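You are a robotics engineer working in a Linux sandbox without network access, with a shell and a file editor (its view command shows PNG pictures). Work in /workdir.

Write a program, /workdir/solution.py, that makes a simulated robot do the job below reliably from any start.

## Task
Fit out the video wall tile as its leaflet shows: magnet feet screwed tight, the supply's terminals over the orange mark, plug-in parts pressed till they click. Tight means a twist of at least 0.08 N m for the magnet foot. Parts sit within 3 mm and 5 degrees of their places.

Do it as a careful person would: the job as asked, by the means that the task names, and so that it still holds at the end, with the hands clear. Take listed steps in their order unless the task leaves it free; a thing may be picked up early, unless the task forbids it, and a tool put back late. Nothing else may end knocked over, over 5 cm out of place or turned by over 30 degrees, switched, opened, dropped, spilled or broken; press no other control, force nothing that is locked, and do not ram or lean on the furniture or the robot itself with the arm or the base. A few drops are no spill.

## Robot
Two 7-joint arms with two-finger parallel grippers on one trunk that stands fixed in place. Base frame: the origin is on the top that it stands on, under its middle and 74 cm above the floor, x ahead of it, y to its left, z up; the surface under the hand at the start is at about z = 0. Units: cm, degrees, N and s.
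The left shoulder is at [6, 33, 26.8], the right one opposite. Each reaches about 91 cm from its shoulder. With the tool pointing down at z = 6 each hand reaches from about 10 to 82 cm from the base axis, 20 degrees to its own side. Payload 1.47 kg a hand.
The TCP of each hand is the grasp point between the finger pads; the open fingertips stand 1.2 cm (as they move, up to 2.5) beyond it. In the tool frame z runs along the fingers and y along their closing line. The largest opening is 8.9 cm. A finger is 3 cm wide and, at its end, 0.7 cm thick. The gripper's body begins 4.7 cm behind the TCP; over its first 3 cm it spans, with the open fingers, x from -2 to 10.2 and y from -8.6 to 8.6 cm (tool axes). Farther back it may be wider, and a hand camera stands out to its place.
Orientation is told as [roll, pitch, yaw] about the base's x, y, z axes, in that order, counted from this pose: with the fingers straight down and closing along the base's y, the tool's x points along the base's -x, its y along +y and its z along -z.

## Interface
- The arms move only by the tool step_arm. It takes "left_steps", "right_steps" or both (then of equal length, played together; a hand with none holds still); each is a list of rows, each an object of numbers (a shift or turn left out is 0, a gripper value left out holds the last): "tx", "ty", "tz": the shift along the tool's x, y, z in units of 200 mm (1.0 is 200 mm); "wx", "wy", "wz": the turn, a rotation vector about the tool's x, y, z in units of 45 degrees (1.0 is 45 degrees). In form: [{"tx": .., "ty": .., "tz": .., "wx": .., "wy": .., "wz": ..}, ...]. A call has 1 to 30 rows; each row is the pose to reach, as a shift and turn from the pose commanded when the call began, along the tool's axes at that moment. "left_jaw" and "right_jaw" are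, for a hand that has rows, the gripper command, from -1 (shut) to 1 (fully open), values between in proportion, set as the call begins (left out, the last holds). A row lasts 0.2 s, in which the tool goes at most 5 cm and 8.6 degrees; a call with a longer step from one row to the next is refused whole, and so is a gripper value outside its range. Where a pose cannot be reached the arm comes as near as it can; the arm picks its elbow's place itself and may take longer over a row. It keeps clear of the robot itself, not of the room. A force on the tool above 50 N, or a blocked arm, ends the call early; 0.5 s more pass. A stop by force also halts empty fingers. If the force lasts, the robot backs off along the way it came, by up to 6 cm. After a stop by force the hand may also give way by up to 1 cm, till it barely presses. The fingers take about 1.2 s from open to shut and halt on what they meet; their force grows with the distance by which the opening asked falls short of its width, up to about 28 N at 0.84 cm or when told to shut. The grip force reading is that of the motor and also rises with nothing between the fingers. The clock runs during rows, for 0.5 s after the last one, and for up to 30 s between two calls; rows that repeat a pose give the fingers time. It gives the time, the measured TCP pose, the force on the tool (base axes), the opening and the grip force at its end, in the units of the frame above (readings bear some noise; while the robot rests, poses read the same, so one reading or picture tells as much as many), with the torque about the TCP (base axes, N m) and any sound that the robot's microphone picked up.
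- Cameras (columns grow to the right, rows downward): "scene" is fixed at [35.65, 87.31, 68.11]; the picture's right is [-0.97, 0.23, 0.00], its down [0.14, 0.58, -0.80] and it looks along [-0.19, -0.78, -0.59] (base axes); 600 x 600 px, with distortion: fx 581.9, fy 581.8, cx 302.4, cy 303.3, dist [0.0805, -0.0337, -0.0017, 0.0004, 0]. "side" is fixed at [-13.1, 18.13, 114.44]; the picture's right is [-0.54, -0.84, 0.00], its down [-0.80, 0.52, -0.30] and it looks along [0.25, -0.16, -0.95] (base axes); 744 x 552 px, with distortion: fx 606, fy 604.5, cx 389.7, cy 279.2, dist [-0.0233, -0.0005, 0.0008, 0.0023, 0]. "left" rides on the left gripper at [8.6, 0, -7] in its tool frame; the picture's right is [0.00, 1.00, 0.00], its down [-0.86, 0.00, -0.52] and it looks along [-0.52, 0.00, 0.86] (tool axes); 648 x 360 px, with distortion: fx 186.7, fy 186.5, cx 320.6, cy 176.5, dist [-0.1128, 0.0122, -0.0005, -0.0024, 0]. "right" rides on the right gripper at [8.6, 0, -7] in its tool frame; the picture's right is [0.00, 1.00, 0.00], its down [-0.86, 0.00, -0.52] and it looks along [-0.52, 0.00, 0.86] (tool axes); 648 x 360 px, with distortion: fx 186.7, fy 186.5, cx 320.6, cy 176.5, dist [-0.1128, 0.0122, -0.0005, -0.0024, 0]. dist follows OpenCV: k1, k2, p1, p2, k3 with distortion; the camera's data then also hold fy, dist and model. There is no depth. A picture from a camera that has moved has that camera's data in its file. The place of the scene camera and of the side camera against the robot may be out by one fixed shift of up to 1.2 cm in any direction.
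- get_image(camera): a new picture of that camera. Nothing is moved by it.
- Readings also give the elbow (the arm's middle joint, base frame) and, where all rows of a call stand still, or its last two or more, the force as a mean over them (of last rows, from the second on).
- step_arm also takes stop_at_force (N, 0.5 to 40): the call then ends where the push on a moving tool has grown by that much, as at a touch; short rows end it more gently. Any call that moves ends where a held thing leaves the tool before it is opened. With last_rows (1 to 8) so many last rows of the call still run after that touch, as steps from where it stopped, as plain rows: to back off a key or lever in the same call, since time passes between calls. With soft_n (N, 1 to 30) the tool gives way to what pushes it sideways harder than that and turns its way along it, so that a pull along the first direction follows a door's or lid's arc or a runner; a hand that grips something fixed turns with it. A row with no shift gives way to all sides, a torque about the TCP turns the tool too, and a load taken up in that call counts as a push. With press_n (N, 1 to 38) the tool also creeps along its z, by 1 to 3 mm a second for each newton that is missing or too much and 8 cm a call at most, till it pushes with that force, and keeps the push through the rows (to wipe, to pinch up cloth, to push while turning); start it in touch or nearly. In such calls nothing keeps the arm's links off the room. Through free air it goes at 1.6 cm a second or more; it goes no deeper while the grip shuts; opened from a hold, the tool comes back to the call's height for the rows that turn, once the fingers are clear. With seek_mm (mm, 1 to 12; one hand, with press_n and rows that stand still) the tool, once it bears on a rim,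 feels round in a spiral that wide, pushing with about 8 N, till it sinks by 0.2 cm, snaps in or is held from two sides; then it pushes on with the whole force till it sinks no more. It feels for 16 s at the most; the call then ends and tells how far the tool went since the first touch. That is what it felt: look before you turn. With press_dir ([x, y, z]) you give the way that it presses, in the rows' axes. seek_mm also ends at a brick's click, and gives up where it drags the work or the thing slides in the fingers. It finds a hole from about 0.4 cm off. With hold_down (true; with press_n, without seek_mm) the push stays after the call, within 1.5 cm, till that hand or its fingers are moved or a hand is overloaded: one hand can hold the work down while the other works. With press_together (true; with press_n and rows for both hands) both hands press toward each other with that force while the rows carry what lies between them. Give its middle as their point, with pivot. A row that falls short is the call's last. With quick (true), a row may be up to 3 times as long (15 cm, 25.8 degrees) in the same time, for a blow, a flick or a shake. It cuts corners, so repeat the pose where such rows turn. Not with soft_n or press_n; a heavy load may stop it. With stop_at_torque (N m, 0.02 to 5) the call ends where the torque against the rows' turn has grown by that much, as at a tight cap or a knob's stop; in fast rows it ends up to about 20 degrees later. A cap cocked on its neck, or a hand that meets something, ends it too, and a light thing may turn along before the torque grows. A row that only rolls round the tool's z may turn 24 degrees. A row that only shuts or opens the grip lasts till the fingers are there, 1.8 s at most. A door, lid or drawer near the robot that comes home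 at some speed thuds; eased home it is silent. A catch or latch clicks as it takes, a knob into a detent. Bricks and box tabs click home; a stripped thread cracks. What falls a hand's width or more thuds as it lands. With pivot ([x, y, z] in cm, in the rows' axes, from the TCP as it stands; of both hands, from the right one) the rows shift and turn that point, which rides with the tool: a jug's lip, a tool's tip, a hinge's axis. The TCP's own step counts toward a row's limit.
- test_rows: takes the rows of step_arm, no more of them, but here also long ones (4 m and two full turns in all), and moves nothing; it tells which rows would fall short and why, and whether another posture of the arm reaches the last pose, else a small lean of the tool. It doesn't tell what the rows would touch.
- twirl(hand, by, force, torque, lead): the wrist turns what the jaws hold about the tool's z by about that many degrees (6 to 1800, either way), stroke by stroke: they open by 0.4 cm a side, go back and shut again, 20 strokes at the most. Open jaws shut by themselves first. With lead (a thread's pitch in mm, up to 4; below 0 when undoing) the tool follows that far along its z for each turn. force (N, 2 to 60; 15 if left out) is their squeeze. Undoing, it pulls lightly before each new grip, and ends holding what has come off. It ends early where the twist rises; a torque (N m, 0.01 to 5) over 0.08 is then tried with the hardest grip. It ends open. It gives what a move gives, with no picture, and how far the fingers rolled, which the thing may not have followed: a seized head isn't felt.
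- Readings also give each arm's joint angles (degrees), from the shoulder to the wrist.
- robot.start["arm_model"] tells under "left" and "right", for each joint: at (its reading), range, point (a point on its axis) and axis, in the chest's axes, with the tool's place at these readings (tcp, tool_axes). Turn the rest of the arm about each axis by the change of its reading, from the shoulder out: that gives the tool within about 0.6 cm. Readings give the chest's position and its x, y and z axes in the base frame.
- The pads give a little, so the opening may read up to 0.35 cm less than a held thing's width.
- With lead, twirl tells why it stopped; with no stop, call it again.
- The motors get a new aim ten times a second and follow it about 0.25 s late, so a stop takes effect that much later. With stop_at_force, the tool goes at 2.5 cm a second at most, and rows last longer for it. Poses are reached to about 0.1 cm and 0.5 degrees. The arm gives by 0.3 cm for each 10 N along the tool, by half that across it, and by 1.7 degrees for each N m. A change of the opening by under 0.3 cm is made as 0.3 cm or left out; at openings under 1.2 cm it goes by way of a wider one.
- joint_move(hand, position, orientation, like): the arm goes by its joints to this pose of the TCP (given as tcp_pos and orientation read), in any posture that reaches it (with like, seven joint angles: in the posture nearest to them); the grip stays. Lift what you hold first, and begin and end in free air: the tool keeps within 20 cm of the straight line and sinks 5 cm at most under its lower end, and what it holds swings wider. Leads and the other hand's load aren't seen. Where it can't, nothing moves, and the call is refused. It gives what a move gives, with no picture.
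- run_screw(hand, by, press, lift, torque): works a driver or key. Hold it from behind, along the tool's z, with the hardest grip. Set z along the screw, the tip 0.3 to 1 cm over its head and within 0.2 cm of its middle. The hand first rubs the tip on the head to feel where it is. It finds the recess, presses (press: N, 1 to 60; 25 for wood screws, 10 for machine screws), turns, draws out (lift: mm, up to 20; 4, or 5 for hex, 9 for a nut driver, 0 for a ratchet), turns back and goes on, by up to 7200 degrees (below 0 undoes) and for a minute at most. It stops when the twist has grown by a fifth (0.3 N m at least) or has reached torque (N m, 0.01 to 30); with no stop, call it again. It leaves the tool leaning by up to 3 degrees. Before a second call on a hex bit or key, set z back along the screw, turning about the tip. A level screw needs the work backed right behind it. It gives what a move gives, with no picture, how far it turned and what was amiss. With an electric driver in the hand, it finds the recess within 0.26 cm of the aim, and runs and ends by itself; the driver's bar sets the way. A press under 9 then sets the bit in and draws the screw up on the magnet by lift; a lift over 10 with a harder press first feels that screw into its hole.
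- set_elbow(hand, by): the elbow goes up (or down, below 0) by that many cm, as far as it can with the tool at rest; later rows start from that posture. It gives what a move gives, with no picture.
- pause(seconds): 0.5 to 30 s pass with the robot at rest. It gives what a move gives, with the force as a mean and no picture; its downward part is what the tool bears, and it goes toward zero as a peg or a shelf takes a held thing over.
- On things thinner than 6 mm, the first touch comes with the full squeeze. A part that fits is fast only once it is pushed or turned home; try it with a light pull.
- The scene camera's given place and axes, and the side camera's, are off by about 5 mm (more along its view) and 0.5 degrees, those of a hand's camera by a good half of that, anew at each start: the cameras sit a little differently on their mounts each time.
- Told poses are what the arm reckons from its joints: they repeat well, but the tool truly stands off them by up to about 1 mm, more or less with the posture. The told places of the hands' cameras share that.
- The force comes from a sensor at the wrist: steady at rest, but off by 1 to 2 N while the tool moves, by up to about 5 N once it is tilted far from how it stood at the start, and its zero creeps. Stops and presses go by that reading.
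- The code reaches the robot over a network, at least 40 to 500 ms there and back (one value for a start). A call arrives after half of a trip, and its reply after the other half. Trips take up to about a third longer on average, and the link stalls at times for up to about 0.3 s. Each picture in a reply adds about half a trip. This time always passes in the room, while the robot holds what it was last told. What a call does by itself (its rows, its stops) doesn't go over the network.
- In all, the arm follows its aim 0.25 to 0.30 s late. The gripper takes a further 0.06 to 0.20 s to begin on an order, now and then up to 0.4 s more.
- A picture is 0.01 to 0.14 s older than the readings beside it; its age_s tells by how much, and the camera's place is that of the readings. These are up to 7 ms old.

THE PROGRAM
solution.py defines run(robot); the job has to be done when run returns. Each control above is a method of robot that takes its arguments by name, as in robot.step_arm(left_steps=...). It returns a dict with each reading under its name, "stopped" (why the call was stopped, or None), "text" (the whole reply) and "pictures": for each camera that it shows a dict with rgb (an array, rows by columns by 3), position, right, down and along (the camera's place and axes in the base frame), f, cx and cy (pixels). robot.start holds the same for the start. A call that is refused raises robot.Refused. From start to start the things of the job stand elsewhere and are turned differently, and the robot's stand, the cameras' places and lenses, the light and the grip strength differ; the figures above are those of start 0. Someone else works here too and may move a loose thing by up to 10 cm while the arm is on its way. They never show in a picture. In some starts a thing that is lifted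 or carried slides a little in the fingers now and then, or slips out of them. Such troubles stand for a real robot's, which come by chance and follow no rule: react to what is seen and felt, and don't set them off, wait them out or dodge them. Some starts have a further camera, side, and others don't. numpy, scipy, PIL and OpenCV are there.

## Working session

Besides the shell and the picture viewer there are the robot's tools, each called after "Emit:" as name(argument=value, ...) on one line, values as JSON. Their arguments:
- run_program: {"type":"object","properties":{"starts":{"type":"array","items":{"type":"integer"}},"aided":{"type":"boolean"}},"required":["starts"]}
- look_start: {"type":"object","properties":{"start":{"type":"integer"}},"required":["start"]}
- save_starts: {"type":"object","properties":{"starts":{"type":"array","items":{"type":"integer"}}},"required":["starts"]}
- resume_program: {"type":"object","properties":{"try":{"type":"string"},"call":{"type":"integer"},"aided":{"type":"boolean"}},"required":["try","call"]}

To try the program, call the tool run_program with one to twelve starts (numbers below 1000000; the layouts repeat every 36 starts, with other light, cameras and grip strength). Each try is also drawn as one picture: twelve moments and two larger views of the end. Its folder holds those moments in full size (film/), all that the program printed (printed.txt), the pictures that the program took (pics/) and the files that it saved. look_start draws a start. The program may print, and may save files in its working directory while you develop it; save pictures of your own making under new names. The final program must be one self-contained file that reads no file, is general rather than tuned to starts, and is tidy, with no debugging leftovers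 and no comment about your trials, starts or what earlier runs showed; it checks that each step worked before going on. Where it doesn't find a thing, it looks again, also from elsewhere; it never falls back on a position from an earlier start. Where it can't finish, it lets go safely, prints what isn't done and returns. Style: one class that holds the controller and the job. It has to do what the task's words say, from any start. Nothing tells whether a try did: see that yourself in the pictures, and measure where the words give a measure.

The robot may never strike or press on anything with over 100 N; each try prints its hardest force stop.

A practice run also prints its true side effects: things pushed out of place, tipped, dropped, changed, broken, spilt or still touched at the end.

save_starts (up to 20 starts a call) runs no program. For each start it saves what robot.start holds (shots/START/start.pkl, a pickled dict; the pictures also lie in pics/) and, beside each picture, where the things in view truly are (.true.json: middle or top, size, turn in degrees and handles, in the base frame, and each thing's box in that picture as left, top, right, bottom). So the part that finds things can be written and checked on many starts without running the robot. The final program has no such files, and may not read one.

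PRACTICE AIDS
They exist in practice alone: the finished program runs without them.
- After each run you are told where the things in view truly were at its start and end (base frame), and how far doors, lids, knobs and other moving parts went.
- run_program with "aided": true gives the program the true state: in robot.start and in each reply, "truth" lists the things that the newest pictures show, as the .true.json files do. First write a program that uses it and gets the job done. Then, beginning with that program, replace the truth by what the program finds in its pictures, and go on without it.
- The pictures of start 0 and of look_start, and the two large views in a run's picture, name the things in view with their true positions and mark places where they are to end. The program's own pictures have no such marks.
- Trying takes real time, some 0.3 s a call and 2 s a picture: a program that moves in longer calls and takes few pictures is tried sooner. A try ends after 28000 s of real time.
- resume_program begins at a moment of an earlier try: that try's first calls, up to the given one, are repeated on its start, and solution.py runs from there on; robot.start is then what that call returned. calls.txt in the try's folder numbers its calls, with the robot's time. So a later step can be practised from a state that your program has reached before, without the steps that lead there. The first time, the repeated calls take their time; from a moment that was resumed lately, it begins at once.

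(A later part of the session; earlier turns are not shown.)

```bash
cd /workdir; sed -n 168,272p src/b_vision.py
```

```text
    contrast = body.tones[inner] - np.where(outer[:, None] < 0, behind, body.tones[outer])
    slope = ((profile[:, :-3] - profile[:, 3:]) * unit(contrast)[:, None]).sum(-1)
    steps = steps[:-3] + 0.75
    best = (slope * (1 - 0.3 * (steps / reach) ** 2))[:, 1:-1].argmax(1) + 1
    before, peak, after = (slope[np.arange(len(best)), best + shift] for shift in (-1, 0, 1))
    offset = steps[best] + np.clip(0.25 * (before - after) / np.minimum(before - 2 * peak + after, -1e-6), -0.5, 0.5)
    return Record(view=view, points=points, across=across, goal=(pixels * across).sum(1) + offset, offset=offset,
                  length=np.minimum(np.linalg.norm(along, axis=1), 5), owners=inner,
                  trust=np.clip((peak - 0.02) / 0.08, 0, 1) * (np.maximum(before, after) < 1.1 * peak))


def align(body, place, views, freedom, turned=np.eye(3), reaches=(4, 3, 2, 1.5)):
    """Moves a body till its outlines lie on the pictures' edges.

    freedom says how far it may shift along and turn about the axes `turned`. Returns the pose and the
    share of the outline that was found.
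    """
    frame = pose(carry(place, body.middle), turned)
    scale = np.r_[freedom[:3], np.radians(freedom[3:])]
    amount, support = np.zeros(6), 0.0

    def moved(by):
        return frame @ twist(by * scale) @ inv(frame) @ place

    def misses(by):
        now = moved(by)
        return np.concatenate([(project(edge.view, carry(now, edge.points)) * edge.across).sum(1) - edge.goal
                               for edge in edges])

    for reach in reaches:
        edges = [edge for edge in (find_edges(view, body, moved(amount), reach) for view in views) if edge]
        if not edges:
            return place, 0.0
        trust, length = (np.concatenate([getattr(edge, name) for edge in edges]) for name in ("trust", "length"))
        miss = misses(amount)
        jacobian = np.column_stack([(misses(amount + nudge) - miss) / 0.01 for nudge in 0.01 * np.eye(6)])
        for spread in (0.6 * reach, 0.4 * reach, 0.3 * reach, 0.3 * reach):
            weighted = jacobian.T * trust * length / (1 + (miss / spread) ** 2)
            change = -np.linalg.solve(weighted @ jacobian + np.eye(6), weighted @ miss + amount)
            amount, miss = amount + change, miss + jacobian @ change
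        support = float(np.average(trust * (np.abs(miss) < 1), weights=length))
    return moved(amount), support


def backdrop(eye, known, points):
    """The tones that the table and the known things would show through some points, and how high they lie."""
    tones, depth = np.tile(TONES["table"], (len(points), 1)), np.full(len(points), np.inf)
    rays = unit(points - eye)
    for thing in known:
        near = np.flatnonzero(np.linalg.norm(np.cross(rays, middle(thing) - eye), axis=1) < thing.body.radius)
        hit, met = cast(thing.body, carry(inv(thing.place), eye), carry(inv(thing.place), points[near]))
        front = (met < depth[near]) & (thing.body.tones[hit, 2] > 0)
        tones[near[front]], depth[near[front]] = thing.body.tones[hit[front]], met[front]
    return tones, np.where(np.isfinite(depth), eye[2] + (points[:, 2] - eye[2]) * np.minimum(depth, 9), 0)


def scan(view, known, centre, size, within=None):
    """A level square of a picture: how it differs from what the table and the known things alone would show."""
    eye, corner = view.camera[:3, 3], np.array(centre[:2]) - size / 2
    steps = (np.arange(5 * size) + 0.5) / 5
    points = np.stack([*np.meshgrid(corner[0] + steps, corner[1] + steps), np.full((5 * size,) * 2, LEVEL)], -1)
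    coarse = points[2::5, 2::5].reshape(-1, 3)
    distance = np.linalg.norm(coarse - eye, axis=1)
    shown = (((eye[2] - LEVEL) / distance) ** 3 > 0.25) & visible(view, coarse) & (within is None or within(coarse))
    shown = cv2.resize(np.float32(shown).reshape(size, size), (5 * size,) * 2) > 0.7
    expected, surface = backdrop(eye, known, points.reshape(-1, 3))
    expected = cv2.GaussianBlur(expected.reshape(points.shape), (0, 0), 0.8)
    return Record(view=view, corner=corner, size=size, expected=expected, surface=surface.reshape(shown.shape),
                  points=points, change=(sample(view.tones, project(view, points)) - expected) * shown[..., None])


def since(old, patch, added):
    """A scan in which only that counts which has turned up since an older picture from the same place.

    Over things known to have been added, it stays as it is.
    """
    pixels, square = project(old, patch.points), np.ones((3, 3), np.uint8)
    now, before = sample(patch.view.tones, project(patch.view, patch.points)), sample(old.tones, pixels)
    fresh = now - np.clip(now, sample(cv2.erode(old.tones, square), pixels), sample(cv2.dilate(old.tones, square), pixels))
    strange, was_strange = (cv2.GaussianBlur(np.linalg.norm(difference * (1, 1, 0.5), axis=-1), (0, 0), 1.2)
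                            for difference in (patch.change, before - patch.expected))
    covered = backdrop(patch.view.camera[:3, 3], added, patch.points.reshape(-1, 3))[1].reshape(strange.shape) > 0
    inside, outside = (ndimage.binary_erosion(area, square, 3)[..., None] for area in (covered, ~covered))
    return Record(**{**vars(patch), "expected": np.where(inside, patch.expected, before),
                     "change": patch.change * inside + fresh * outside * (strange > 0.6 * was_strange)[..., None]})


def search(patch, rest, least):
    """Places in a scan that look like a thing at rest, each with a score and with how much of the scan it explains."""
    eye, pad = patch.view.camera[:3, 3], len(rest.picture) // 2
    change, expected = (cv2.copyMakeBorder(
        cv2.resize(layer, (patch.size * rest.scale,) * 2, interpolation=cv2.INTER_AREA), *[pad] * 4, border)
        for layer, border in ((patch.change, cv2.BORDER_CONSTANT), (patch.expected, cv2.BORDER_REPLICATE)))
    mixed, energy = np.dstack([change, -(change * expected).sum(-1)]), (change ** 2).sum(-1)
    zoom = (eye[2] - LEVEL) / (eye[2] - rest.height - min(patch.surface[(5 * patch.size // 2,) * 2], 2.4))
    turned = np.array([cv2.warpAffine(rest.picture, cv2.getRotationMatrix2D((pad, pad), -yaw, zoom),
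                                      rest.picture.shape[:2]) for yaw in rest.yaws])
    contrast = (turned[..., :3] ** 2).sum() / len(turned) + cv2.matchTemplate(
        np.dstack([expected, (expected ** 2).sum(-1)]),
        (turned[..., :4] * turned[..., 3:4]).mean(0) * np.float32([-2, -2, -2, 1]), cv2.TM_CCORR)
    overlaps = [cv2.matchTemplate(mixed, layers[..., :4].copy(), cv2.TM_CCORR) for layers in turned]
    scores = [2 * overlap / (cv2.matchTemplate(energy + 0.004, layers[..., 4].copy(), cv2.TM_CCORR) + contrast)
              for overlap, layers in zip(overlaps, turned)]
    best, finds = np.max(scores, axis=0), []
    for row, column in np.argwhere((best == ndimage.maximum_filter(best, pad)) & (best > least)):
```

```bash
cd /workdir; cat src/e_class.py src/f_motion.py src/g_look.py
```

```text
class Setback(Exception):
    """A step did not work."""


class TileFitter:
    """Finds the tile and its parts with the hand cameras and fits them one after the other."""

    def __init__(self, robot):
        self.robot = robot
        self.state = robot.start
        self.random = np.random.default_rng(0)
        self.arms = {hand: self.read_arm(hand) for hand in HANDS}
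        self.homes = {hand: self.home_postures(hand) for hand in HANDS}
        self.cameras = {hand: self.read_camera(hand) for hand in HANDS}
        self.held = dict.fromkeys(HANDS)
        self.failed = {hand: [] for hand in HANDS}
        self.tile = self.leaflet = None
        self.holders, self.loose, self.fitted, self.album = [], [], [], []
        self.upset, self.phantoms, self.misses = [], [], []
        self.slipped_at, self.setbacks, self.searches = None, 0, 0
        self.sounds, self.unloaded = "", np.zeros(3)

    def log(self, *words):
        print(f"[{self.state['time']:.0f} s]", *words)

    # ------------------------------------------------------------------ kinematics

    def read_arm(self, hand):
        """The arm's joint axes and spheres, turned back to zero joint angles."""
        model = self.state["arm_model"][hand]
        frame = pose(self.state["chest position"], np.array(self.state["chest axes"]).T)
        directions, points = [], []
        for axis, point, angle in zip(model["axis"], model["point"], model["at"]):
            directions.append(frame[:3, :3] @ unit(axis))
            points.append(carry(frame, point))
            frame = frame @ pose(point) @ pose(turn=rot(axis, -angle)) @ pose(-np.array(point))
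        tool = frame @ pose(model["tcp"], Rotation.from_matrix(np.array(model["tool_axes"]).T).as_matrix())
        mirror = np.array([1, 1 if hand == "right" else -1, 1])
        balls = np.array([(*(points[0] + centre * mirror), radius, link) for link, first, last, radius in LINKS
                          for centre in np.linspace(first, last, 2 + int(np.linalg.norm(np.subtract(first, last)) / 6))])
        cross = np.array([np.cross(np.eye(3), axis) for axis in directions])
        return Record(axes=np.array(directions), points=np.array(points), tool=tool, cross=cross,
                      limits=np.array(model["range"]), balls=balls[:, :4], links=balls[:, 4].astype(int))

    def link_frames(self, hand, joints):
        arm = self.arms[hand]
        angles = np.radians(np.atleast_2d(joints))[..., None, None]
        steps = np.zeros(angles.shape[:2] + (4, 4))
        steps[..., :3, :3] = np.eye(3) + np.sin(angles) * arm.cross + (1 - np.cos(angles)) * (arm.cross @ arm.cross)
        steps[..., :3, 3] = arm.points - (steps[..., :3, :3] @ arm.points[..., None])[..., 0]
        steps[..., 3, 3] = 1
        frames = np.tile(np.eye(4), (len(steps), 8, 1, 1))
        for joint in range(7):
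            frames[:, joint + 1] = frames[:, joint] @ steps[:, joint]
        return frames

    def forward(self, hand, joints):
        return self.link_frames(hand, joints)[:, 7] @ self.arms[hand].tool

    def inverse(self, hand, goals, joints, swivel=1.0):
        """Joint angles for tool poses, from seeds; also tells which were reached within the joints' ranges."""
        arm = self.arms[hand]
        goals = np.broadcast_to(goals, (len(joints), 4, 4))
        joints, missed = np.array(joints, float), np.ones(len(joints))
        mobility = np.array([1, 1, swivel, 1, 1, 1, 1])
        busy = np.arange(len(joints))
        for _ in range(30):
            frames = self.link_frames(hand, joints[busy])
            tool = frames[:, 7] @ arm.tool
            turn = goals[busy, :3, :3] @ tool[:, :3, :3].transpose(0, 2, 1)
            error = np.c_[(goals[busy, :3, 3] - tool[:, :3, 3]) / 30, Rotation.from_matrix(turn).as_rotvec()]
            missed[busy] = np.linalg.norm(error, axis=1)
            direction = (frames[:, :7, :3, :3] @ arm.axes[..., None])[..., 0]
            point = (frames[:, :7, :3, :3] @ arm.points[..., None])[..., 0] + frames[:, :7, :3, 3]
            lever = np.cross(direction, tool[:, None, :3, 3] - point) / 30
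            jacobian = np.concatenate([lever, direction], 2) * mobility[:, None]
            error *= np.minimum(1, 0.6 / np.maximum(missed[busy], 1e-9))[:, None]
            square = jacobian.transpose(0, 2, 1) @ jacobian + 0.002 * np.eye(6)
            joints[busy] += np.degrees((jacobian @ np.linalg.solve(square, error[..., None]))[..., 0]) * mobility
            joints[busy, :6] = np.clip(joints[busy, :6], arm.limits[:6, 0] + 4, arm.limits[:6, 1] - 4)
            busy = busy[missed[busy] > 1e-3]
            if not len(busy):
                break
        joints[:, 6] = (joints[:, 6] + 180) % 360 - 180
        return joints, (missed < 3e-3) & (np.abs(joints[:, 6]) < arm.limits[6, 1] - 12)

    def postures(self, hand, goals):
        """Elbow-up joint angles for tool poses, and which are in reach. Near the arm's own foot the wrist flips over."""
        arm, goals = self.arms[hand], np.reshape(goals, (-1, 4, 4))
        sense = np.sign(arm.axes[0, 2])

        def solve(seeds, targets):
            rolled = self.forward(hand, seeds)[:, :3, :3].transpose(0, 2, 1) @ targets[:, :3, :3]
            seeds[:, 6] = sense * heading((rolled[:, 0, 0] + rolled[:, 1, 1], rolled[:, 1, 0] - rolled[:, 0, 1]))
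            found, reached = self.inverse(hand, targets, seeds, 0.12)
            return found, np.where(reached, self.strain(found), np.inf)

        wrist = goals[:, :3, 3] - 24.7 * goals[:, :3, 2] - arm.points[0]
        bearing, reach, still = sense * heading(wrist.T), np.hypot(wrist[:, 0], wrist[:, 1]), np.zeros(len(goals))
        joints, strain = solve(np.c_[bearing, np.interp(reach, (20, 70), (-45, 50)), still,
                                     np.interp(reach, (20, 70), (165, 60)), still, still + 65, still], goals)
        for swivel in (50, 70, 92):
            near = np.flatnonzero((reach < 26) & (strain > 2))
            if len(near):
                seeds = np.tile([1.1 * swivel, -20, -swivel, 158, 145, -33, 0], (len(near), 1))
                seeds[:, 0] += bearing[near]
                flipped, other = solve(seeds, goals[near])
                better = other < strain[near]
                joints[near[better]], strain[near[better]] = flipped[better], other[better]
        return joints, np.isfinite(strain)

    def home_postures(self, hand):
        """Where an arm waits: high and out to its own side, or turned to the back to leave all the room."""
        arm = self.arms[hand]
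        homes = self.postures(hand, [pose(arm.points[0] + (reach, 0, 12), rot("z", 180) @ DOWN) for reach in (34, 42)])[0]
        homes[:, 0] = np.sign(arm.axes[0, 2] * arm.points[0, 1]) * np.array([60, 157])
        return homes

    def strain(self, joints):
        """How awkward postures are: near a joint's end, stretched out, or with a straight or flipped wrist."""
        joints = np.abs(np.atleast_2d(joints))
        return (np.maximum(joints[:, 6] - 125, 0) / 35 + np.maximum(joints[:, 3] - 160, 0) / 10
                + np.maximum(55 - joints[:, 3], 0) / 20 + np.maximum(30 - joints[:, 5], 0) / 15
                + joints[:, 2] / 90 + np.clip(joints[:, 4] - 90, 0, 40) / 40 + np.maximum(joints[:, 4] - 150, 0) / 15)

    def failures_near(self, hand, joints):
        """For each posture, how often a step has failed in one like it."""
        return sum(np.abs(joints - failed).max(-1) < 9 for failed in self.failed[hand])

    # ------------------------------------------------------------------ clearance

    def hand_spheres(self, hand, width=None):
        """Spheres in the tool frame of the gripper at an opening, or else of it as it is and of what it holds."""
        balls = [finger_spheres(self.width(hand) if width is None else width), HAND_BODY + (0, 0, 0, 0.4)]
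        part = self.held[hand] if width is None else None
        if part is not None:
            own = part.kind.balls
            balls.append(np.c_[carry(part.in_hand, own[:, :3]), own[:, 3]])
        return np.vstack(balls)

    def arm_spheres(self, hand, joints, width=None):
        """Centres, radii and link numbers of all spheres of an arm; the hand counts as link 7."""
        arm, own = self.arms[hand], self.hand_spheres(hand, width)
        points = np.vstack([arm.balls[:, :3], carry(arm.tool, own[:, :3])])
        links = np.r_[arm.links, [7] * len(own)]
        frames = self.link_frames(hand, joints)[:, links]
        centres = (frames[..., :3, :3] @ points[..., None])[..., 0] + frames[..., :3, 3]
        return centres, np.r_[arm.balls[:, 3], own[:, 3]], links

    def arm_clearance(self, hand, joints, other, width=None):
        """Gap between an arm and the other one."""
        centres, radii, links = self.arm_spheres(hand, joints, width)
        far, far_radii, far_links = self.arm_spheres(OTHER[hand], other)
        return sphere_gaps(centres[:, links >= 2], radii[links >= 2], far, far_radii + BERTH * (far_links <= 2))

    def robot_clearance(self, hand, joints, width=None, other=None):
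        """Gap between an arm and itself and the other arm (at its present or at given joint angles)."""
        centres, radii, links = self.arm_spheres(hand, joints, width)
        outer, inner = links >= 5, links <= 2
        return np.minimum(
            self.arm_clearance(hand, joints, self.joints(OTHER[hand]) if other is None else other, width),
            sphere_gaps(centres[:, outer], radii[outer], centres[:, inner], radii[inner] + BERTH * (links[inner] == 0)))

    def best_clearance(self, hand, joints, width):
        """Gap between an arm and itself and the other arm once that has made way."""
        return self.robot_clearance(hand, joints, width, self.homes[OTHER[hand]][1])

    def room_clearance(self, hand, joints, blocks, width=None):
        """Gap between an arm and some blocks and the trunk."""
        centres, radii, links = self.arm_spheres(hand, joints, width)
        moving = links >= 3
        return np.minimum((box_distances(centres[:, moving], blocks) - (radii + (links < 7))[moving]).min(axis=1),
                          sphere_gaps(centres[:, links >= 2], radii[links >= 2], TRUNK[:, :3], TRUNK[:, 3]))

    def clearance(self, hand, joints, blocks, width=None, other=None):
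        return np.minimum(self.room_clearance(hand, joints, blocks, width),
                          self.robot_clearance(hand, joints, width, other))

    def room(self):
        """The wall behind the leaflet, the leaflet and the neighbour's work."""
        if self.tile is None:
            return [block(np.eye(4), (42, -200, 0), (200, 200, 27)), block(np.eye(4), (62, -200, 0), (200, 200, 200))]
        return [block(self.tile, (36.3, -200, 0), (200, 200, 200)),
                block(self.leaflet @ LEAFLET_LEAN, (-0.2, -21.3, 0), (1, 21.3, 30.8)),
                block(self.leaflet, (10, -17, 0), (20, 17, 17)), block(self.tile, (-10.9, 45.8, 0), (0, 57, 1.2)),
                block(self.tile, (-8, 49.5, 0), (8.5, 57, 3.5)), block(self.tile, (-25, 57.5, 0), (40, 200, 13)),
                block(self.tile, (14, 57.5, 0), (40, 200, 27))]

    def obstacles(self, table=3.0, tile=5.5):
        """What a travelling arm keeps away from, with the table and the tile taken to be so high."""
        blocks = self.room() + [block(np.eye(4), (-200, -200, -50), (200, 200, table))]
        return blocks + ([] if self.tile is None else [block(self.tile, (-13.8, -13.8, 0), (13.8, 13.8, tile))])

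    # ------------------------------------------------------------------ moving

    def joints(self, hand):
        return np.array(self.state[hand + "_joint angles"], float)

    def tool(self, hand):
        turn = Rotation.from_euler("xyz", self.state[hand + "_orientation"], degrees=True).as_matrix()
        return pose(self.state[hand + "_tcp_pos"], turn @ DOWN)

    def width(self, hand):
        return float(self.state[hand + "_width"])

    def force(self, hand):
        return np.array(self.state[hand + "_wrist_force"], float)

    def call(self, name, **arguments):
        self.state = getattr(self.robot, name)(**arguments)
        self.sounds += str(self.state.get("heard", ""))
        for hand, part in self.held.items():
            if part and (self.width(hand) < 0.6 * part.width - 0.1
                         or f"({hand} hand): the held thing left" in (self.state["stopped"] or "")):
                self.held[hand], self.slipped_at = None, self.tool(hand)[:3, 3]
                self.upset.append(part.kind.name)
                raise Setback("it slipped out of the fingers")
        return self.state

    def rows(self, hand, goal, speed, turn_speed=7.5):
        """Rows of a straight move from the measured pose; speeds are per row."""
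        step = inv(self.tool(hand)) @ goal
        shift, turn = step[:3, 3], Rotation.from_matrix(step[:3, :3]).as_rotvec(degrees=True)
        count = int(np.clip(np.ceil(max(np.linalg.norm(shift) / speed, np.linalg.norm(turn) / turn_speed)), 1, 28))
        values = np.r_[shift / 20, turn / 45]
        return [dict(zip(("tx", "ty", "tz", "wx", "wy", "wz"), map(float, values * row / count)))
                for row in range(1, count + 1)]

    def glide(self, hand, goal, speed=3.0, opening=None, **options):
        """A straight move; tells whether the tool arrived."""
        options[hand + "_steps"] = self.rows(hand, goal, speed)
        if opening is not None:
            options[hand + "_jaw"] = float(np.clip(2 * opening / OPEN - 1, -1, 1))
        stopped = self.call("step_arm", **options)["stopped"]
        distance, angle = gap(self.tool(hand), goal)
        return not stopped and distance < 0.3 and angle < 2

    def can_glide(self, hand, *goals):
        steps = [self.rows(hand, goal, np.inf, np.inf)[-1] for goal in goals]
        return "fall short" not in self.robot.test_rows(**{hand + "_steps": steps})["text"]

    def set_jaws(self, hand, opening):
        self.call("step_arm", **{hand + "_steps": [{}], hand + "_jaw": float(np.clip(2 * opening / OPEN - 1, -1, 1))})

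    def route(self, hand, start, goal, spread):
        """Postures to pass through on straight lines in joint space, or None."""
        blocks = self.obstacles()
        ends = self.clearance(hand, np.array([start, goal]), blocks)

        def clear(first, second):
            line = np.linspace(first, second, 3 + int(np.abs((second - first) * (1, 1, .5, .7, .4, .4, .2)).max() / 2.5))
            line = line[1:-1]
            tools = self.forward(hand, np.vstack([line, start, goal]))
            away = [np.linalg.norm(tools[:-2, :3, 3] - end[:3, 3], axis=1) for end in tools[-2:]]
            need = np.minimum.reduce([np.full(len(line), 2.2), ends[0] - 0.5 + 0.15 * away[0],
                                      ends[1] - 0.5 + 0.15 * away[1]])
            return (all((self.clearance(hand, line[first_row::4], blocks) >= need[first_row::4]).all()
                        for first_row in range(min(4, len(line)))) and (tools[:-2, 2, 2] < 0.3).all())

        if not self.held[hand] and clear(start, goal):
            return [goal]
        seeds = np.linspace(start, goal, 5)
        straight = self.forward(hand, seeds)
        straight[:, :3, 3] = np.linspace(straight[0, :3, 3], straight[-1, :3, 3], 5)
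        lifted, reached = self.inverse(hand, np.vstack([pose((0, 0, up)) @ straight for up in (2, 6, 14)]), np.vstack([seeds] * 3))
        share = self.random.uniform(-0.15, 1.15, (300 * spread, 1))
        extra = start + share * (goal - start) + self.random.normal(size=(len(share), 7)) * (22, 18, 6, 18, 12, 16, 50) * spread
        limits = self.arms[hand].limits
        nodes = np.vstack([lifted[reached], self.homes[hand], np.clip(extra, limits[:, 0] + 12, limits[:, 1] - 8)])
        nodes = nodes[self.clearance(hand, nodes, blocks) > 2.2][:60 * spread]
        nodes = np.vstack([start, goal, nodes])
        length = np.linalg.norm((nodes[:, None] - nodes) * (1, 1, 1, 1, .6, .6, .3), axis=2) + 25
        if self.held[hand]:
            heights = self.forward(hand, (nodes[:, None] + nodes).reshape(-1, 7) / 2)[:, 2, 3].reshape(length.shape)
            length += 15 * np.maximum(np.maximum(heights, heights.diagonal()) - 16, 0)
        checked = set()
        for _ in range(400 * spread):
            cost, before = csgraph.dijkstra(length, indices=0, return_predecessors=True)
            if cost[1] > 1e4:
                break
            path = [1]
            while path[-1]:
                path.append(before[path[-1]])
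            for leg in zip(path[1:], path):
                if leg not in checked and not clear(*nodes[list(leg)]):
                    length[leg] = length[leg[::-1]] = 1e5
                    break
                checked.add(leg)
            else:
                return list(nodes[path[-2::-1]])
        return None

    def low_road(self, hand, path):
        """A path brought down to just over what lies below, so that a part that slips does not fall far."""
        line = path[:1]
        for node in path[1:]:
            length = max(gap(*self.forward(hand, [line[-1], node]))[0] / 6, np.abs(node - line[-1]).max() / 45)
            line += list(np.linspace(line[-1], node, 5 + 4 * int(length))[1:])
        tools, sinking = self.forward(hand, line), np.ones(len(line), bool)
        outlines = [carry(thing.place, thing.body.corners) for thing in self.holders + self.fitted + self.loose]
        blocks = self.obstacles(0, 2.3) + [block(pose((0, 0, -1.1)), points.min(0), points.max(0)) for points in outlines]
        while sinking.any():
            joints, reached = self.inverse(hand, pose((0, 0, -0.5)) @ tools[sinking], np.array(line)[sinking])
            sinking[sinking] = reached & (self.clearance(hand, joints, blocks) > 2)
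            tools[sinking, 2, 3] -= 0.5
        tools[:, 2, 3] = ndimage.maximum_filter(tools[:, 2, 3], 9)
        joints, reached = self.inverse(hand, tools, line)
        safe = self.clearance(hand, joints, blocks) > np.minimum(self.clearance(hand, line, blocks), 2) - 0.5
        return list(joints[::4]) + path[-1:] if (reached & safe).all() else path

    def hop(self, hand, first, second, goal=None):
        """Goes by the joints, in halves where the tool would swing wide.

        A short stretch that the robot refuses is tried as a straight move.
        """
        line, span = self.forward(hand, np.linspace(first, second, 9)), np.abs(second - first).max()
        places, halfway, goal = line[:, :3, 3], (first + second) / 2, line[-1] if goal is None else goal
        swing = np.linalg.norm(places - np.linspace(places[0], places[-1], 9), axis=1).max()
        if swing < 12 and places[:, 2].min() > places[[0, -1], 2].min() - 3:
            try:
                reply = self.call("joint_move", hand=hand, position=goal[:3, 3].tolist(), orientation=orientation(goal),
                                  like=second.tolist())
                return not reply["stopped"] and gap(self.tool(hand), goal)[0] < 1
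            except self.robot.Refused:
                self.note("refused", hand, goal[:3, 3], second, span)
                if span < 20:
                    return self.can_glide(hand, goal) and self.glide(hand, goal, 2)
        return self.hop(hand, first, halfway) and self.hop(hand, halfway, second, goal)

    def travel(self, hand, joints, goal=None):
        """Takes an arm to a posture through free air; tells whether it got there."""
        start = self.joints(hand)
        if self.held[hand] and self.tool(hand)[2, 2] < -0.65:
            start = self.inverse(hand, self.tool(hand) @ LOW_HOVER, [start])[0][0]
        path = self.route(hand, start, joints, 1) or self.route(hand, start, joints, 2)
        if path and self.held[hand]:
            path = self.low_road(hand, [start] + path)
        if path and all(self.hop(hand, self.joints(hand), node, goal if node is path[-1] else None) for node in path):
            return True
        self.note("no travel", hand, bool(path), joints)
        self.failed[hand].append(joints)
        return False

    def waits_at(self, hand):
        """The home posture that an arm is in, if any."""
        return [home for home in self.homes[hand] if np.abs(self.joints(hand) - home).max() < 14]

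    def send_home(self, hand, home):
        return np.abs(self.joints(hand) - home).max() < 14 or self.travel(hand, home)

    def go(self, hand, joints, goal=None, home=None):
        """Travels once the other arm has made way; if that one is shut in, this one makes way first."""
        other = OTHER[hand]
        lower = self.inverse(hand, self.forward(hand, joints) @ inv(HOVER), [joints])[0]
        homes = self.waits_at(other) + list(self.homes[other]) if home is None else [home]
        home = max(homes, key=lambda home: min(self.arm_clearance(hand, np.vstack([joints, lower]), home).min(), 5))
        return ((self.send_home(other, home) or self.send_home(hand, self.homes[hand][0]) and self.send_home(other, home))
                and self.travel(hand, joints, goal))


    # ------------------------------------------------------------------ looking

    def read_camera(self, hand):
        picture = self.robot.get_image(camera=hand)["pictures"][hand]
        optics = dict(focal=np.array([picture["f"], picture["fy"]]), centre=np.array([picture["cx"], picture["cy"]]),
                      lens=picture["dist"], size=np.array(picture["rgb"].shape[1::-1]))
        return Record(optics=optics, mount=MOUNT, gain=np.ones(3), frames=[], table=[])

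    def viewpoint(self, hand, joints, other, tool=None):
        """A hand camera's place and what hides things from it, with the arms in the given postures."""
        tool, width = (self.forward(hand, joints)[0], OPEN) if tool is None else (tool, self.width(hand))
        own, own_radii, links = self.arm_spheres(hand, joints, OPEN)
        far, far_radii, far_links = self.arm_spheres(OTHER[hand], other, OPEN)
        beyond_fingers = (far_links < 7) | (far_radii > 2.2)
        balls = np.vstack([np.c_[own[0], own_radii][links < 6], np.c_[far[0], far_radii][beyond_fingers], TRUNK])
        screens = [(gripper_shape(width), tool),
                   (gripper_shape(self.width(OTHER[hand])), self.forward(OTHER[hand], other)[0])]
        if self.leaflet is not None:
            screens.append((LEAFLET, self.leaflet @ LEAFLET_LEAN))
        return Record(hand=hand, joints=joints, other=other, tool=tool, camera=tool @ self.cameras[hand].mount, screens=screens,
                      balls=balls, **self.cameras[hand].optics)

    def take_picture(self, hand):
        self.call("pause", seconds=0.5)
        return self.robot.get_image(camera=hand)["pictures"][hand]["rgb"]

    def see(self, hand):
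        rgb = cv2.GaussianBlur(np.float32(self.take_picture(hand)), (0, 0), 0.5)
        if self.width(hand) > OPEN - 0.05 and len(self.cameras[hand].frames) < 8:
            self.calibrate(hand, rgb)
        view = self.viewpoint(hand, self.joints(hand), self.joints(OTHER[hand]), self.tool(hand))
        view.rgb, view.tones = rgb, self.develop(hand, rgb)
        return view

    def see_again(self, old):
        """A picture with both arms as they stood for an earlier one, which is developed anew to match it; or None."""
        if not self.go(old.hand, old.joints, old.tool, old.other):
            return None
        self.set_jaws(old.hand, OPEN)
        view = self.see(old.hand)
        old.camera, old.tones = old.tool @ self.cameras[old.hand].mount, self.develop(old.hand, old.rgb)
        return view

    def develop(self, hand, rgb):
        """A picture's tones, exposed so that the table has its usual brightness."""
        rgb = rgb * np.float32(self.cameras[hand].gain)
        some = rgb[10:290:4, 80:570:4].reshape(-1, 3)
        table = some[is_table(tone(some))]
        return tone(rgb * (sum(PALETTE["table"]) / np.percentile(table.sum(1), 60) if len(table) > 400 else 1))

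    def calibrate(self, hand, rgb):
        """Takes a camera's colour balance from the table and its seat on the hand from the open fingers."""
        camera = self.cameras[hand]
        camera.frames.append(rgb)
        middle = rgb[20:190:3, 150:500:3].reshape(-1, 3)
        camera.table += list(middle[is_table(tone(middle))])
        if len(camera.table) > 200:
            camera.gain = PALETTE["table"] / np.median(camera.table, axis=0)
        view = self.viewpoint(hand, self.joints(hand), self.joints(OTHER[hand]), np.eye(4))
        view.camera, view.screens, view.balls = MOUNT, [], np.zeros((0, 4))
        view.tones = tone(np.mean(camera.frames, axis=0) * camera.gain)
        pads, support = align(OPEN_PADS, np.eye(4), [view], (0.3, 0.3, 0.3, 0, 0, 0),
                              reaches=(12, 8, 5, 3, 2, 1.5))
        if support > 0.7:
            camera.mount = inv(pads) @ MOUNT

    def look_at(self, point, distance, hands=HANDS, unlike=()):
        """A picture of a point from as steeply above as can be; with unlike, from another side than those views."""
        point, options = np.array(point, float), []
        back = pose(-carry(MOUNT, distance * unit((0, -0.36, 1))))
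        tools = np.array([pose(point, rot("z", yaw) @ rot("x", roll) @ rot("y", -lean) @ DOWN) @ back
                          for yaw in range(0, 360, 30)
                          for lean, roll in ((-8, 0), (10, 0), (28, 0), (-28, 0), (0, 25), (0, -25))])
        sights = unit((tools @ MOUNT)[:, :3, 3] - point)
        slant = np.degrees(np.arccos(sights[:, 2])) / 15
        for view in unlike:
            apart = np.degrees(np.arccos(np.clip(sights @ unit(view.camera[:3, 3] - point), -1, 1)))
            slant += np.maximum(35 - apart, 0) / 5
        for hand in hands:
            joints, reached = self.postures(hand, tools)
            room = np.minimum(self.room_clearance(hand, joints, self.obstacles(), OPEN),
                              self.best_clearance(hand, joints, OPEN))
            cost = slant + self.strain(joints) + np.abs(joints - self.joints(hand)).max(1) / 150
            cost += 4 * self.failures_near(hand, joints) + np.maximum(3 - room, 0)
            cost += (not self.waits_at(OTHER[hand])) + (self.arm_clearance(hand, joints, self.homes[OTHER[hand]][0]) < 6)
            options += [(cost[index], hand, joints[index]) for index in np.flatnonzero(reached & (room > 1.5))]
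        around = point + [(0, 0, 0), (1.5, 0, 0), (-1.5, 0, 0), (0, 1.5, 0), (0, -1.5, 0)]
        for _, hand, joints in sorted(options, key=lambda option: option[0])[:25]:
            if visible(self.viewpoint(hand, joints, self.homes[OTHER[hand]][1]), around).all() and self.go(hand, joints):
                if self.width(hand) < OPEN - 0.05:
                    self.set_jaws(hand, OPEN)
                return self.see(hand)
        return None
```

```bash
cd /workdir; cat src/h_find.py src/i_plan.py
```

```text
    # ------------------------------------------------------------------ finding things

    def find_tile(self):
        """Finds the tile from high up, then measures it and the leaflet from near."""
        for spot in ((32, -15), (32, -40), (32, 10), (32, -65), (32, 35), (50, -15), (15, -15)):
            view = self.look_at((*spot, 0), 44)
            for find in search(scan(view, [], spot, 90), TILE_REST, 0.45)[:2] if view else []:
                near = self.look_at(carry(find.place, (-4, 0, 2)), 30) or view
                place, support = align(TILE, find.place, [near], (1, 1, 0, 0, 0, 6), reaches=(8, 6, 4, 3, 2, 1.5))
                if support > 0.45:
                    face, support = align(LEAFLET, place @ pose((15.9, 0, 0)) @ LEAFLET_LEAN, [near, view],
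                                          (1.5, 1.5, 0, 0, 0, 2), reaches=(12, 8, 5, 3, 2))
                    self.tile, self.leaflet = place, face @ inv(LEAFLET_LEAN)
                    return
        raise Setback("the tile is not to be found")

    def fixed_things(self):
        return [Record(body=TILE, place=self.tile), Record(body=FIXTURE, place=self.tile),
                Record(body=LEAFLET_STAND, place=self.leaflet)] + self.fitted

    def ground_things(self):
        return self.fixed_things() + self.holders

    def on_bench(self, points):
        """Which points lie over this job's part of the table."""
        local = carry(inv(self.tile), points)
        posts = np.min([np.linalg.norm((points - arm.points[0])[:, :2], axis=1) for arm in self.arms.values()], axis=0)
        return ((points[:, 0] > -4.8) & (local[:, 0] < 36) & (local[:, 1] > -56) & (local[:, 1] < 52)
                & (np.abs(local[:, :2]).max(1) > 12.5) & (posts > 6.5))

    def on_bench_or_tile(self, points):
        return self.on_bench(points) | (np.abs(carry(inv(self.tile), points)[..., :2]).max(-1) < 16)

    def rests_of(self, *kinds):
        return [rest for made in kinds for rest in made.rests + made.fallen * (made.name in self.upset)]

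    def detect(self, looks, size, rests, known, least, within=None):
        """The things in squares of some views. What explains most of a picture is believed first."""
        finds, believed = [], []
        for view, centre in looks:
            patch = scan(view, known, centre, size, within or self.on_bench)
            finds += [find for rest in rests for find in search(patch, rest, min(least, 0.42))]
        for find in sorted(finds, key=lambda find: -find.gain):
            ray = middle(find) + np.outer(np.arange(-2, 3, 0.4), unit(find.view.camera[:3, 3] - middle(find)))
            if (box_distances(ray, blocks_of(believed)).min() > 0.3
                    and all(np.linalg.norm(middle(find) - middle(thing)) > 1.5 for thing in believed)):
                find.place = align(find.body, find.place, [find.view], (0.4, 0.4, 0, 0, 0, 8), reaches=(3, 2, 1.5))[0]
                find.like = likeness(find.view, find.body, find.place, known)
                if find.like > least:
                    believed.append(find)
        return believed

    def detect_parts(self, looks, size, sought=None):
        """The parts in some views. For one that has fallen, the tile is searched too and less likeness will do."""
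        known = self.ground_things()
        finds = self.detect(looks, size, self.rests_of(*filter(self.free_seats, PARTS)), known, 0.56)
        if sought and sought.name in self.upset:
            others = known + [find for find in finds if find.kind is not sought]
            faint = self.detect(looks, size, self.rests_of(sought), others, 0.33, self.on_bench_or_tile)
            finds += [find for find in faint if box_distances(middle(find), blocks_of(finds)) > 1
                      and box_distances(middle(find), blocks_of(self.fitted)) > 0]
        return self.discount(finds)

    def others(self, part):
        """The loose parts beside one: of each kind the likeliest finds, as many as are still to be fitted."""
        finds = [thing for thing in sorted(self.loose, key=lambda thing: -thing.like) if thing is not part and thing.like > 0.5]
        return [thing for made in PARTS for thing in
                [thing for thing in finds if thing.kind is made][:max(len(self.free_seats(made)) - (part.kind is made), 0)]]

    def discount(self, finds):
        """Lowers the belief in finds where a closer look has shown nothing before."""
        for find, (made, point) in itertools.product(finds, self.phantoms):
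            find.like *= 0.8 if find.kind is made and np.linalg.norm((middle(find) - point)[:2]) < 1.5 else 1
        return sorted(finds, key=lambda find: -find.like)

    def find_holders(self, looks):
        """Takes the best match for each holder; one found earlier stays unless the new match is nearly as good."""
        known = self.fixed_things()
        finds = [find for view, centre in looks for patch in [scan(view, known, centre, 44, self.on_bench)]
                 for rest in self.rests_of(*HOLDERS) for find in search(patch, rest, 0.6)]
        for find in finds:
            find.place, support = align(find.body, find.place, [find.view], (1, 1, 0, 0, 0, 8), reaches=(8, 5, 3, 2, 1.5))
            find.like = support + likeness(find.view, find.body, find.place, known)
        ranked = sorted(self.holders + finds, key=lambda find: find.like - 0.2 * any(find is old for old in self.holders))
        self.holders = list({holder.kind.name: holder for holder in ranked if holder.like > 1.2}.values())

    def survey(self, spots, sought=None):
        """Looks at spots given in the tile's frame and notes all that lies about."""
        points = [carry(self.tile, (*spot, 0)) for spot in spots]
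        looks = [(view, point) for point in points for view in [self.look_at(point, 30)] if view]
        self.find_holders(looks)
        self.loose, self.album = self.detect_parts(looks, 44, sought), self.album or looks

    def trace(self, made, near):
        """Takes pictures of the first survey again: what has turned up since may be a part that has got lost."""
        added, finds = self.fitted + [thing for thing in self.loose if thing.kind is not made and thing.like > 1], []
        for old, point in sorted(self.album, key=lambda look: np.linalg.norm(look[1] - near)):
            view = self.see_again(old)
            if view:
                patch = since(old, scan(view, self.ground_things() + added, point, 44, self.on_bench_or_tile), added)
                fresh = [find for rest in self.rests_of(made) for find in search(patch, rest, 0.2)]
                for find in fresh:
                    find.like, find.traced = find.score * (1 + unit(view.camera[:3, 3] - middle(find))[2]), True
                finds += self.discount(fresh)
            if max((find.like for find in finds), default=0) > 1.4:
                break
        traced = []
        for find in sorted(finds, key=lambda find: -find.like):
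            if len(traced) < 2 and box_distances(middle(find), blocks_of(traced)) > 1.5:
                traced.append(find)
        self.note("traced", *[(*middle(find).round(1), find.like) for find in traced])
        self.loose = traced + [thing for thing in self.loose
                               if thing.kind is not made or box_distances(middle(thing), blocks_of(traced)) > 1]

    def examine(self, thing):
        """Finds a part anew in near views, and how it rests. One that was traced is sure to be near its spot."""
        first = self.look_at(middle(thing), 19) or self.look_at(middle(thing), 27) or self.look_at(middle(thing), 38)
        if first is None:
            thing.like -= 0.3
            raise Setback("no camera gets a view of it")
        traced, finds = getattr(thing, "traced", False), self.detect_parts([(first, middle(thing))], 30, thing.kind)
        finds = [find for find in finds if np.linalg.norm((middle(find) - middle(thing))[:2]) < 13]
        thing.like = likeness(first, thing.body, thing.place, self.ground_things()) - 0.15
        part = min([thing] + [find for find in finds if find.kind is thing.kind],
                   key=lambda find: np.linalg.norm((middle(find) - middle(thing))[:2]) - (4 if traced else 30) * find.like)
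        finds = [part] + [find for find in finds if box_distances(middle(find), blocks_of([part])) > 0.3]
        self.loose = [find for find in finds if find is not part] + [
            old for old in self.loose if old is not thing and box_distances(middle(old), blocks_of(finds)) > 0.7]
        views = [first]
        for _ in range(2):
            view = self.look_at(middle(part), 17, [first.hand], views) or self.look_at(middle(part), 20, unlike=views)
            views += [view] if view else []
            fit = self.measure(part, views)
            if fit.score > 1.35 and not fit.tilted or fit.score < 0.7:
                break
        if fit.score < 1.05 - 0.2 * traced - 0.01 * self.setbacks:
            self.phantoms.append((part.kind, middle(part)))
            raise Setback("it is not where it was thought to be")
        part.rest, part.body, part.place, part.tilted = fit.rest, fit.rest.body, fit.place, fit.tilted
        part.like, part.traced = 0.8 - 0.02 * self.setbacks, traced
        self.loose = [part] + [thing for thing in self.loose
                               if box_distances(carry(thing.place, thing.body.core), blocks_of([part])).min() > 0]
        return part

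    def measure(self, part, views):
        """Tries each way that a part may rest against some views; gives the one that fits best."""
        known, solid = self.ground_things() + self.others(part), blocks_of(self.fixed_things()[:2] + self.holders)

        def tried(rest, place, freedom, tilted=False):
            place, support = align(rest.body, place, views, freedom, place[:3, :3] if tilted else np.eye(3),
                                   (7, 5, 3, 2, 1.5) if tilted else (5, 3, 2, 1.5))
            looks = np.mean([likeness(view, rest.body, place, known) for view in views])
            points = carry(place, rest.body.points)
            on_table = abs(points[:, 2].min()) < 0.05
            borne = points[:, 2].min() > -0.3 and box_distances(points - (0, 0, 0.45), blocks_of(known)).min() < 0
            buried, twice = (box_distances(carry(place, rest.body.core), blocks).min() < -0.05
                             for blocks in (solid, blocks_of(self.fitted)))
            return Record(rest=rest, place=place, tilted=tilted,
                          score=support + looks - 0.06 * tilted - 0.3 * (not (borne or on_table and not tilted))
                          - 0.4 * buried - twice)

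        sight = views[0].camera[:3, 3] - middle(part)
        lowest = carry(part.place, part.body.corners)[:, 2].min()
        places = [pose(sight * (height - lowest) / sight[2]) @ part.place for height in np.arange(0, lowest + 3, 0.3)]
        likeliest = max(places, key=lambda place: likeness(views[-1], part.body, place, known))
        trials = [tried(rest, place @ inv(part.rest.pose) @ flat(0, 0, 0, yaw) @ rest.pose,
                        (0.4, 0.4, rise, 0, 0, 12 if rest.period else 0))
                  for place, rise in ((places[0], 0), (likeliest, 0.3)) for rest in self.rests_of(part.kind)
                  for yaw in range(0, rest.period or 1, 90 if rest is part.rest or part.rest.period else 30)]
        best = max(trials, key=lambda trial: trial.score)
        trials += [tried(best.rest, best.place @ pose(shift * X), (0.4, 0.4, 0.1, 0, 0, 5))
                   for shift in (-1.6, -0.8, 0.8, 1.6) if part.body.radius > 3.5]
        trials.sort(key=lambda trial: -trial.score)
        leans = [np.eye(3)] + [rot(axis, angle) for axis in "xy" for angle in (-35, -17, 17, 35)]
        freedom = (0.4, 0.4, 0.4, 10, 10, 0 if len(part.kind.turns) > 2 else 10)
        for level in trials[:1 if trials[0].score > 1.45 else 3]:
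            centre = pose(carry(level.place, level.rest.body.middle), (level.place @ inv(level.rest.pose))[:3, :3])
            for lean in leans[:1 if trials[0].score > 1.45 else None]:
                place = centre @ pose(turn=lean) @ inv(centre) @ level.place
                sunk = min(carry(place, level.rest.body.corners)[:, 2].min(), 0)
                trial = tried(level.rest, pose(-sight * sunk / sight[2]) @ place, freedom, True)
                trials += [trial] if gap(trial.place, level.place)[1] > 4 else []
        best = max(trials, key=lambda trial: trial.score)
        self.note("measured", [best.rest is r for r in self.rests_of(part.kind)].index(True), carry(best.place, best.rest.body.middle), np.sort([t.score for t in trials])[::-1][:3], "TILTED" * best.tilted, np.degrees(np.arccos(best.place[2, 2].clip(-1, 1))))
        return best

    # ------------------------------------------------------------------ planning

    def surroundings(self, point, part):
        """The blocks that a hand at work on a part near a point has to keep off."""
        things = self.ground_things() + self.others(part)
        return self.room() + [item for item in blocks_of(things) if box_distances(point, [item]) < 16]

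    def hand_gaps(self, tools, openings, blocks):
        """Gaps between the empty hand, at some poses and openings, and some blocks or the table."""
        gaps = np.zeros(len(tools))
        for opening in set(openings):
            balls, chosen = self.hand_spheres(None, opening), openings == opening
            centres = balls[:, :3] @ tools[chosen, :3, :3].transpose(0, 2, 1) + tools[chosen, None, :3, 3]
            room = np.minimum(box_distances(centres, blocks), centres[..., 2] + 0.7) - balls[:, 3]
            gaps[chosen] = np.where((centres[..., 2] - balls[:, 3]).min(1) > 0, room.min(1), -1)
        return gaps

    def approaches(self, part, place, choices, hands=HANDS, besides=(), turns=None):
        """The ways to come down on a part at a place with some grasps, the best first. besides: things yet to come."""
        pairs = [(grasp, turn @ grasp.pose) for grasp in choices for turn in turns or part.kind.turns]
        pairs = [pair for pair in pairs if (place @ pair[1])[2, 2] < -0.65]
        if not pairs:
            return []
        tools, widths = place @ np.array([pair[1] for pair in pairs]), np.array([pair[0].width for pair in pairs])
        blocks, ways = self.surroundings(place[:3, 3], part) + blocks_of(besides), []
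        tall = [item for item in self.room() if box_distances(place[:3, 3], [item]) < 20]
        shut = self.hand_gaps(tools, widths, blocks)
        worth = np.array([np.minimum.reduce(
            [shut, np.full(len(tools), 0.3 * play), self.hand_gaps(tools, widths + play, blocks)]
            + [self.hand_gaps(tools @ pose((0, 0, -up)), widths + play, tall) for up in (2, 4, 6) if tall]) for play in PLAY])
        free = np.flatnonzero(worth.max(0) > -0.02)
        missed = sum((np.linalg.norm(tools[free, :3, 3] - tool[:3, 3], axis=1) < 0.6)
                     & (np.abs(tools[free, :3, 1] @ tool[:3, 1]) > 0.95) for tool in self.misses)
        for hand in hands if len(free) else ():
            low, reached = self.postures(hand, tools[free])
            high, also = self.inverse(hand, tools[free] @ HOVER, low)
            own, room = np.min([(self.best_clearance(hand, joints, 4), self.room_clearance(hand, joints, self.room(), 4))
                                for joints in (low, high)], axis=0)
            cost = (np.maximum(self.strain(low), self.strain(high)) + np.maximum(2.5 - room, 0)
                    + (1 + 0.3 * self.setbacks) * np.maximum(2 - own, 0) ** 2
                    + 6 * (0.45 - worth[:, free].max(0)) + np.degrees(np.arccos(-tools[free, 2, 2].clip(-1, 1))) / 15
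                    + 4 * self.failures_near(hand, high) + 3 * missed)
            for row in np.flatnonzero(reached & also & (room > 0.3) & (own > -0.6) & (np.abs(high - low).max(1) < 35)):
                grasp, turned = pairs[free[row]]
                ways.append(Record(hand=hand, grasp=grasp, pose=turned, joints=high[row], cost=cost[row] + grasp.cost,
                                   opening=grasp.width + PLAY[worth[:, free[row]].argmax()]))
        return sorted(ways, key=lambda way: way.cost)

    def plan(self, part, aside=False):
        """How to take a part up, and the seat it then goes to or the place where it is laid down first; or None."""
        def meant_to(*uses):
            return [grasp for grasp in part.kind.grasps if grasp.use in uses]

        def straight(place):
            plans = [Record(way=way, seat=seat, fit=fit, relay=None, cost=way.cost + fit.cost)
                     for way in self.approaches(part, place, meant_to("fit", "give"))[:60] for seat, fit in fits
                     if (fit.grasp is way.grasp and fit.hand == way.hand
                         or way.grasp.use == "give" and fit.hand != way.hand and not fit.grasp.cost)]
            return min(plans, key=lambda plan: plan.cost, default=Record(cost=np.inf))

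        fits = list({(id(seat), way.hand, id(way.grasp)): (seat, way) for seat in self.free_seats(part.kind) for way in
                     self.approaches(part, self.tile @ seat, meant_to("fit"))[::-1]}.values())
        best, least = straight(part.place), min((fit.cost for _, fit in fits), default=0)
        best.cost += np.inf if aside else 8 * part.tilted
        takes = self.approaches(part, part.place, meant_to("move", "give")) if best.cost > least + 4 else []
        # A foot topples when it is stood on the table, so it goes to its socket however it is held.
        topples = part.kind.joint == "screwed" and part.rest is not part.kind.rests[1] and part.rest.pose[2, 2] > 0
        for way in list({(way.hand, id(way.grasp)): way for way in takes[::-1]}.values())[::-1][:8] if topples else ():
            for seat in self.free_seats(part.kind):
                for fit in self.approaches(part, self.tile @ seat, [way.grasp], [way.hand])[:1]:
                    if way.cost + fit.cost + 2 < best.cost:
                        best = Record(way=way, seat=seat, fit=fit, relay=None, cost=way.cost + fit.cost + 2)
        for place in self.free_places(part) if takes and not (topples and np.isfinite(best.cost)) else ():
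            later = straight(place).cost
            puts = self.approaches(part, place, meant_to("move", "give")) if later < least + 3 else []
            for put in puts:
                way = next((way for way in takes if way.hand == put.hand and way.grasp is put.grasp), None)
                if way and way.cost + put.cost + later + 2 < best.cost:
                    best = Record(way=way, relay=place, cost=way.cost + put.cost + later + 2)
            if best.cost < takes[0].cost + least + 4:
                break
        return best if np.isfinite(best.cost) else None

    def free_places(self, part):
        """Poses on the open table where a part may be laid down as it rests now, the handiest first."""
        points = np.array([(x, y, 0.0) for x in range(6, 62, 2) for y in range(-60, 50, 2)])
        turns = [flat(0, 0, 0, yaw) @ part.rest.pose for yaw in range(0, part.rest.period or 1, 45)]
        points = points[self.on_bench(points) & (carry(inv(self.tile), points)[:, 1] < 38)]
        outlines = points[:, None, None] + np.array([carry(turn, part.kind.balls[:, :3]) for turn in turns]) * (1, 1, 0)
        things = self.ground_things() + self.others(part)
        reaches = np.array([np.linalg.norm(outlines - arm.points[0] * (1, 1, 0), axis=-1) for arm in self.arms.values()])
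        room = np.minimum.reduce([box_distances(outlines + (0, 0, 0.3), self.room() + blocks_of(things)), reaches.min(0) - 10,
                                  np.linalg.norm(outlines, axis=-1) - 7]).min(-1) - part.kind.balls[0, 3]
        cost = np.where(room > 1, np.abs(reaches.mean(-1) - 42).sum(0) / 10 - np.minimum(room, 5), np.inf)
        for _ in range(8):
            best = cost.min(1).argmin()
            for turn in np.argsort(cost[best]):
                if np.isfinite(cost[best, turn]):
                    yield pose(points[best]) @ turns[turn]
            cost[np.linalg.norm(points - points[best], axis=1) < 8] = np.inf

    def shoves(self, part):
        """Ways to push a part with the shut fingertips to where it has more room: each with the push's shift."""
        centre, outline = middle(part), carry(part.place, part.body.points)
        blocks, floor = self.surroundings(centre, part), max(outline[:, 2].min(), 0)
        posts = np.array([arm.points[0] for arm in self.arms.values()] + [np.zeros(3)])[:, :2]

        def room(shift):
            moved = outline + shift + (0, 0, 0.25)
            return min(box_distances(moved, blocks).min(), np.linalg.norm(moved[:, None, :2] - posts, axis=-1).min() - 7.5)

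        ways = []
        for yaw in range(0, 360, 30):
            place, ahead = flat(*centre[:2], floor, yaw), rot("z", yaw)[:, 0]
            gaps = np.array([room(ahead * length) for length in range(9)])
            gaps[np.minimum.accumulate(gaps) < min(gaps[0], 0) - 0.25] = -9
            length = 2 + (np.minimum(gaps, 4) + 0.02 * np.arange(9))[2:].argmax()
            if gaps[length] > -9 and (floor > 2 or self.on_bench(np.array([centre + (length + 4) * ahead]))[0]):
                rear = carry(inv(place), outline)[:, 0].min() - 0.4
                tips = [grasp for half, closing in ((0.8, X), (1.55, Y)) for lean in (0, -25, 25) for side in (0, -0.6, 0.6)
                        for grasp in grasps("push", 0, (rear - half, side, 0.3 + abs(lean) / (40 if half < 1 else 90)),
                                            rot("x", lean) @ -Z, rot("x", lean) @ closing, abs(side))]
                ends = self.approaches(part, pose(length * ahead) @ place, tips, turns=[np.eye(4)])
                ways += [Record(way=way, place=place, shift=length * ahead, cost=way.cost + end.cost - 3 * min(gaps[length], 4))
                         for way in self.approaches(part, place, tips, turns=[np.eye(4)]) for end in ends
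                         if end.grasp is way.grasp and end.hand == way.hand]
        return sorted(ways, key=lambda way: way.cost)

    def meeting(self, giver, fit):
        """Postures in which one hand holds its part out and the other can take it as it is to be fitted."""
        part, taker = self.held[giver], OTHER[giver]
        takes = [part.in_hand @ turn @ fit.grasp.pose for turn in part.kind.turns]
        across = min(abs(take[1, 1]) for take in takes) + 0.05
        takes = [take for take in takes if abs(take[1, 1]) < across]
        toward = 90 if giver == "right" else -90
        turns = [rot("z", toward + yaw) @ rot("y", -lean) @ DOWN @ rot("z", spin)
                 for yaw in range(-60, 61, 20) for lean in (30, 45, 60, 75, 90) for spin in range(0, 360, 90)]
        points = np.array(list(itertools.product((18, 24, 30, 38, 46), range(-24, 25, 8), (9, 12, 15))))
        over_tile = np.clip(17 - np.abs(carry(inv(self.tile), points)[:, :2]).max(1), 0, 4) / 3
        extras = over_tile + np.abs(points[:, 1]) / 40 + points[:, 2] / 4
        pairs = [(pose(point, turn) @ pose(-part.in_hand[:3, 3]), take, extra) for turn in turns for take in takes
                 if (turn @ take[:3, 2])[2] < 0.1 for point, extra in zip(points, extras)]
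        pairs = [pairs[index] for index in self.random.permutation(len(pairs))[:1500]]
        gives, takes, cost = (np.array(values) for values in zip(*pairs))
        giving, reached = self.postures(giver, gives)
        taking, also = self.postures(taker, gives @ takes @ STAND_OFF[0])
        closed, near = self.inverse(taker, gives @ takes, taking)
        kept = np.flatnonzero(reached & also & near & (np.abs(closed - taking).max(1) < 25))
        width, blocks = fit.grasp.width + PLAY[0], self.obstacles()
        room = np.minimum.reduce([self.room_clearance(giver, giving[kept], blocks),
                                  self.clearance(taker, taking[kept], blocks, width, giving[kept]),
                                  self.robot_clearance(giver, giving[kept], None, taking[kept]),
                                  self.room_clearance(taker, closed[kept], blocks, width)])
        cost = (cost[kept] + self.strain(giving[kept]) + self.strain(taking[kept]) + self.strain(closed[kept])
                + np.maximum(3 - room, 0) + np.where(room > 1, 0, np.inf))
        return [Record(give=gives[kept[row]], take=takes[kept[row]], giving=giving[kept[row]], taking=taking[kept[row]],
                       cost=cost[row]) for row in np.argsort(cost)[:6] if np.isfinite(cost[row])]
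```

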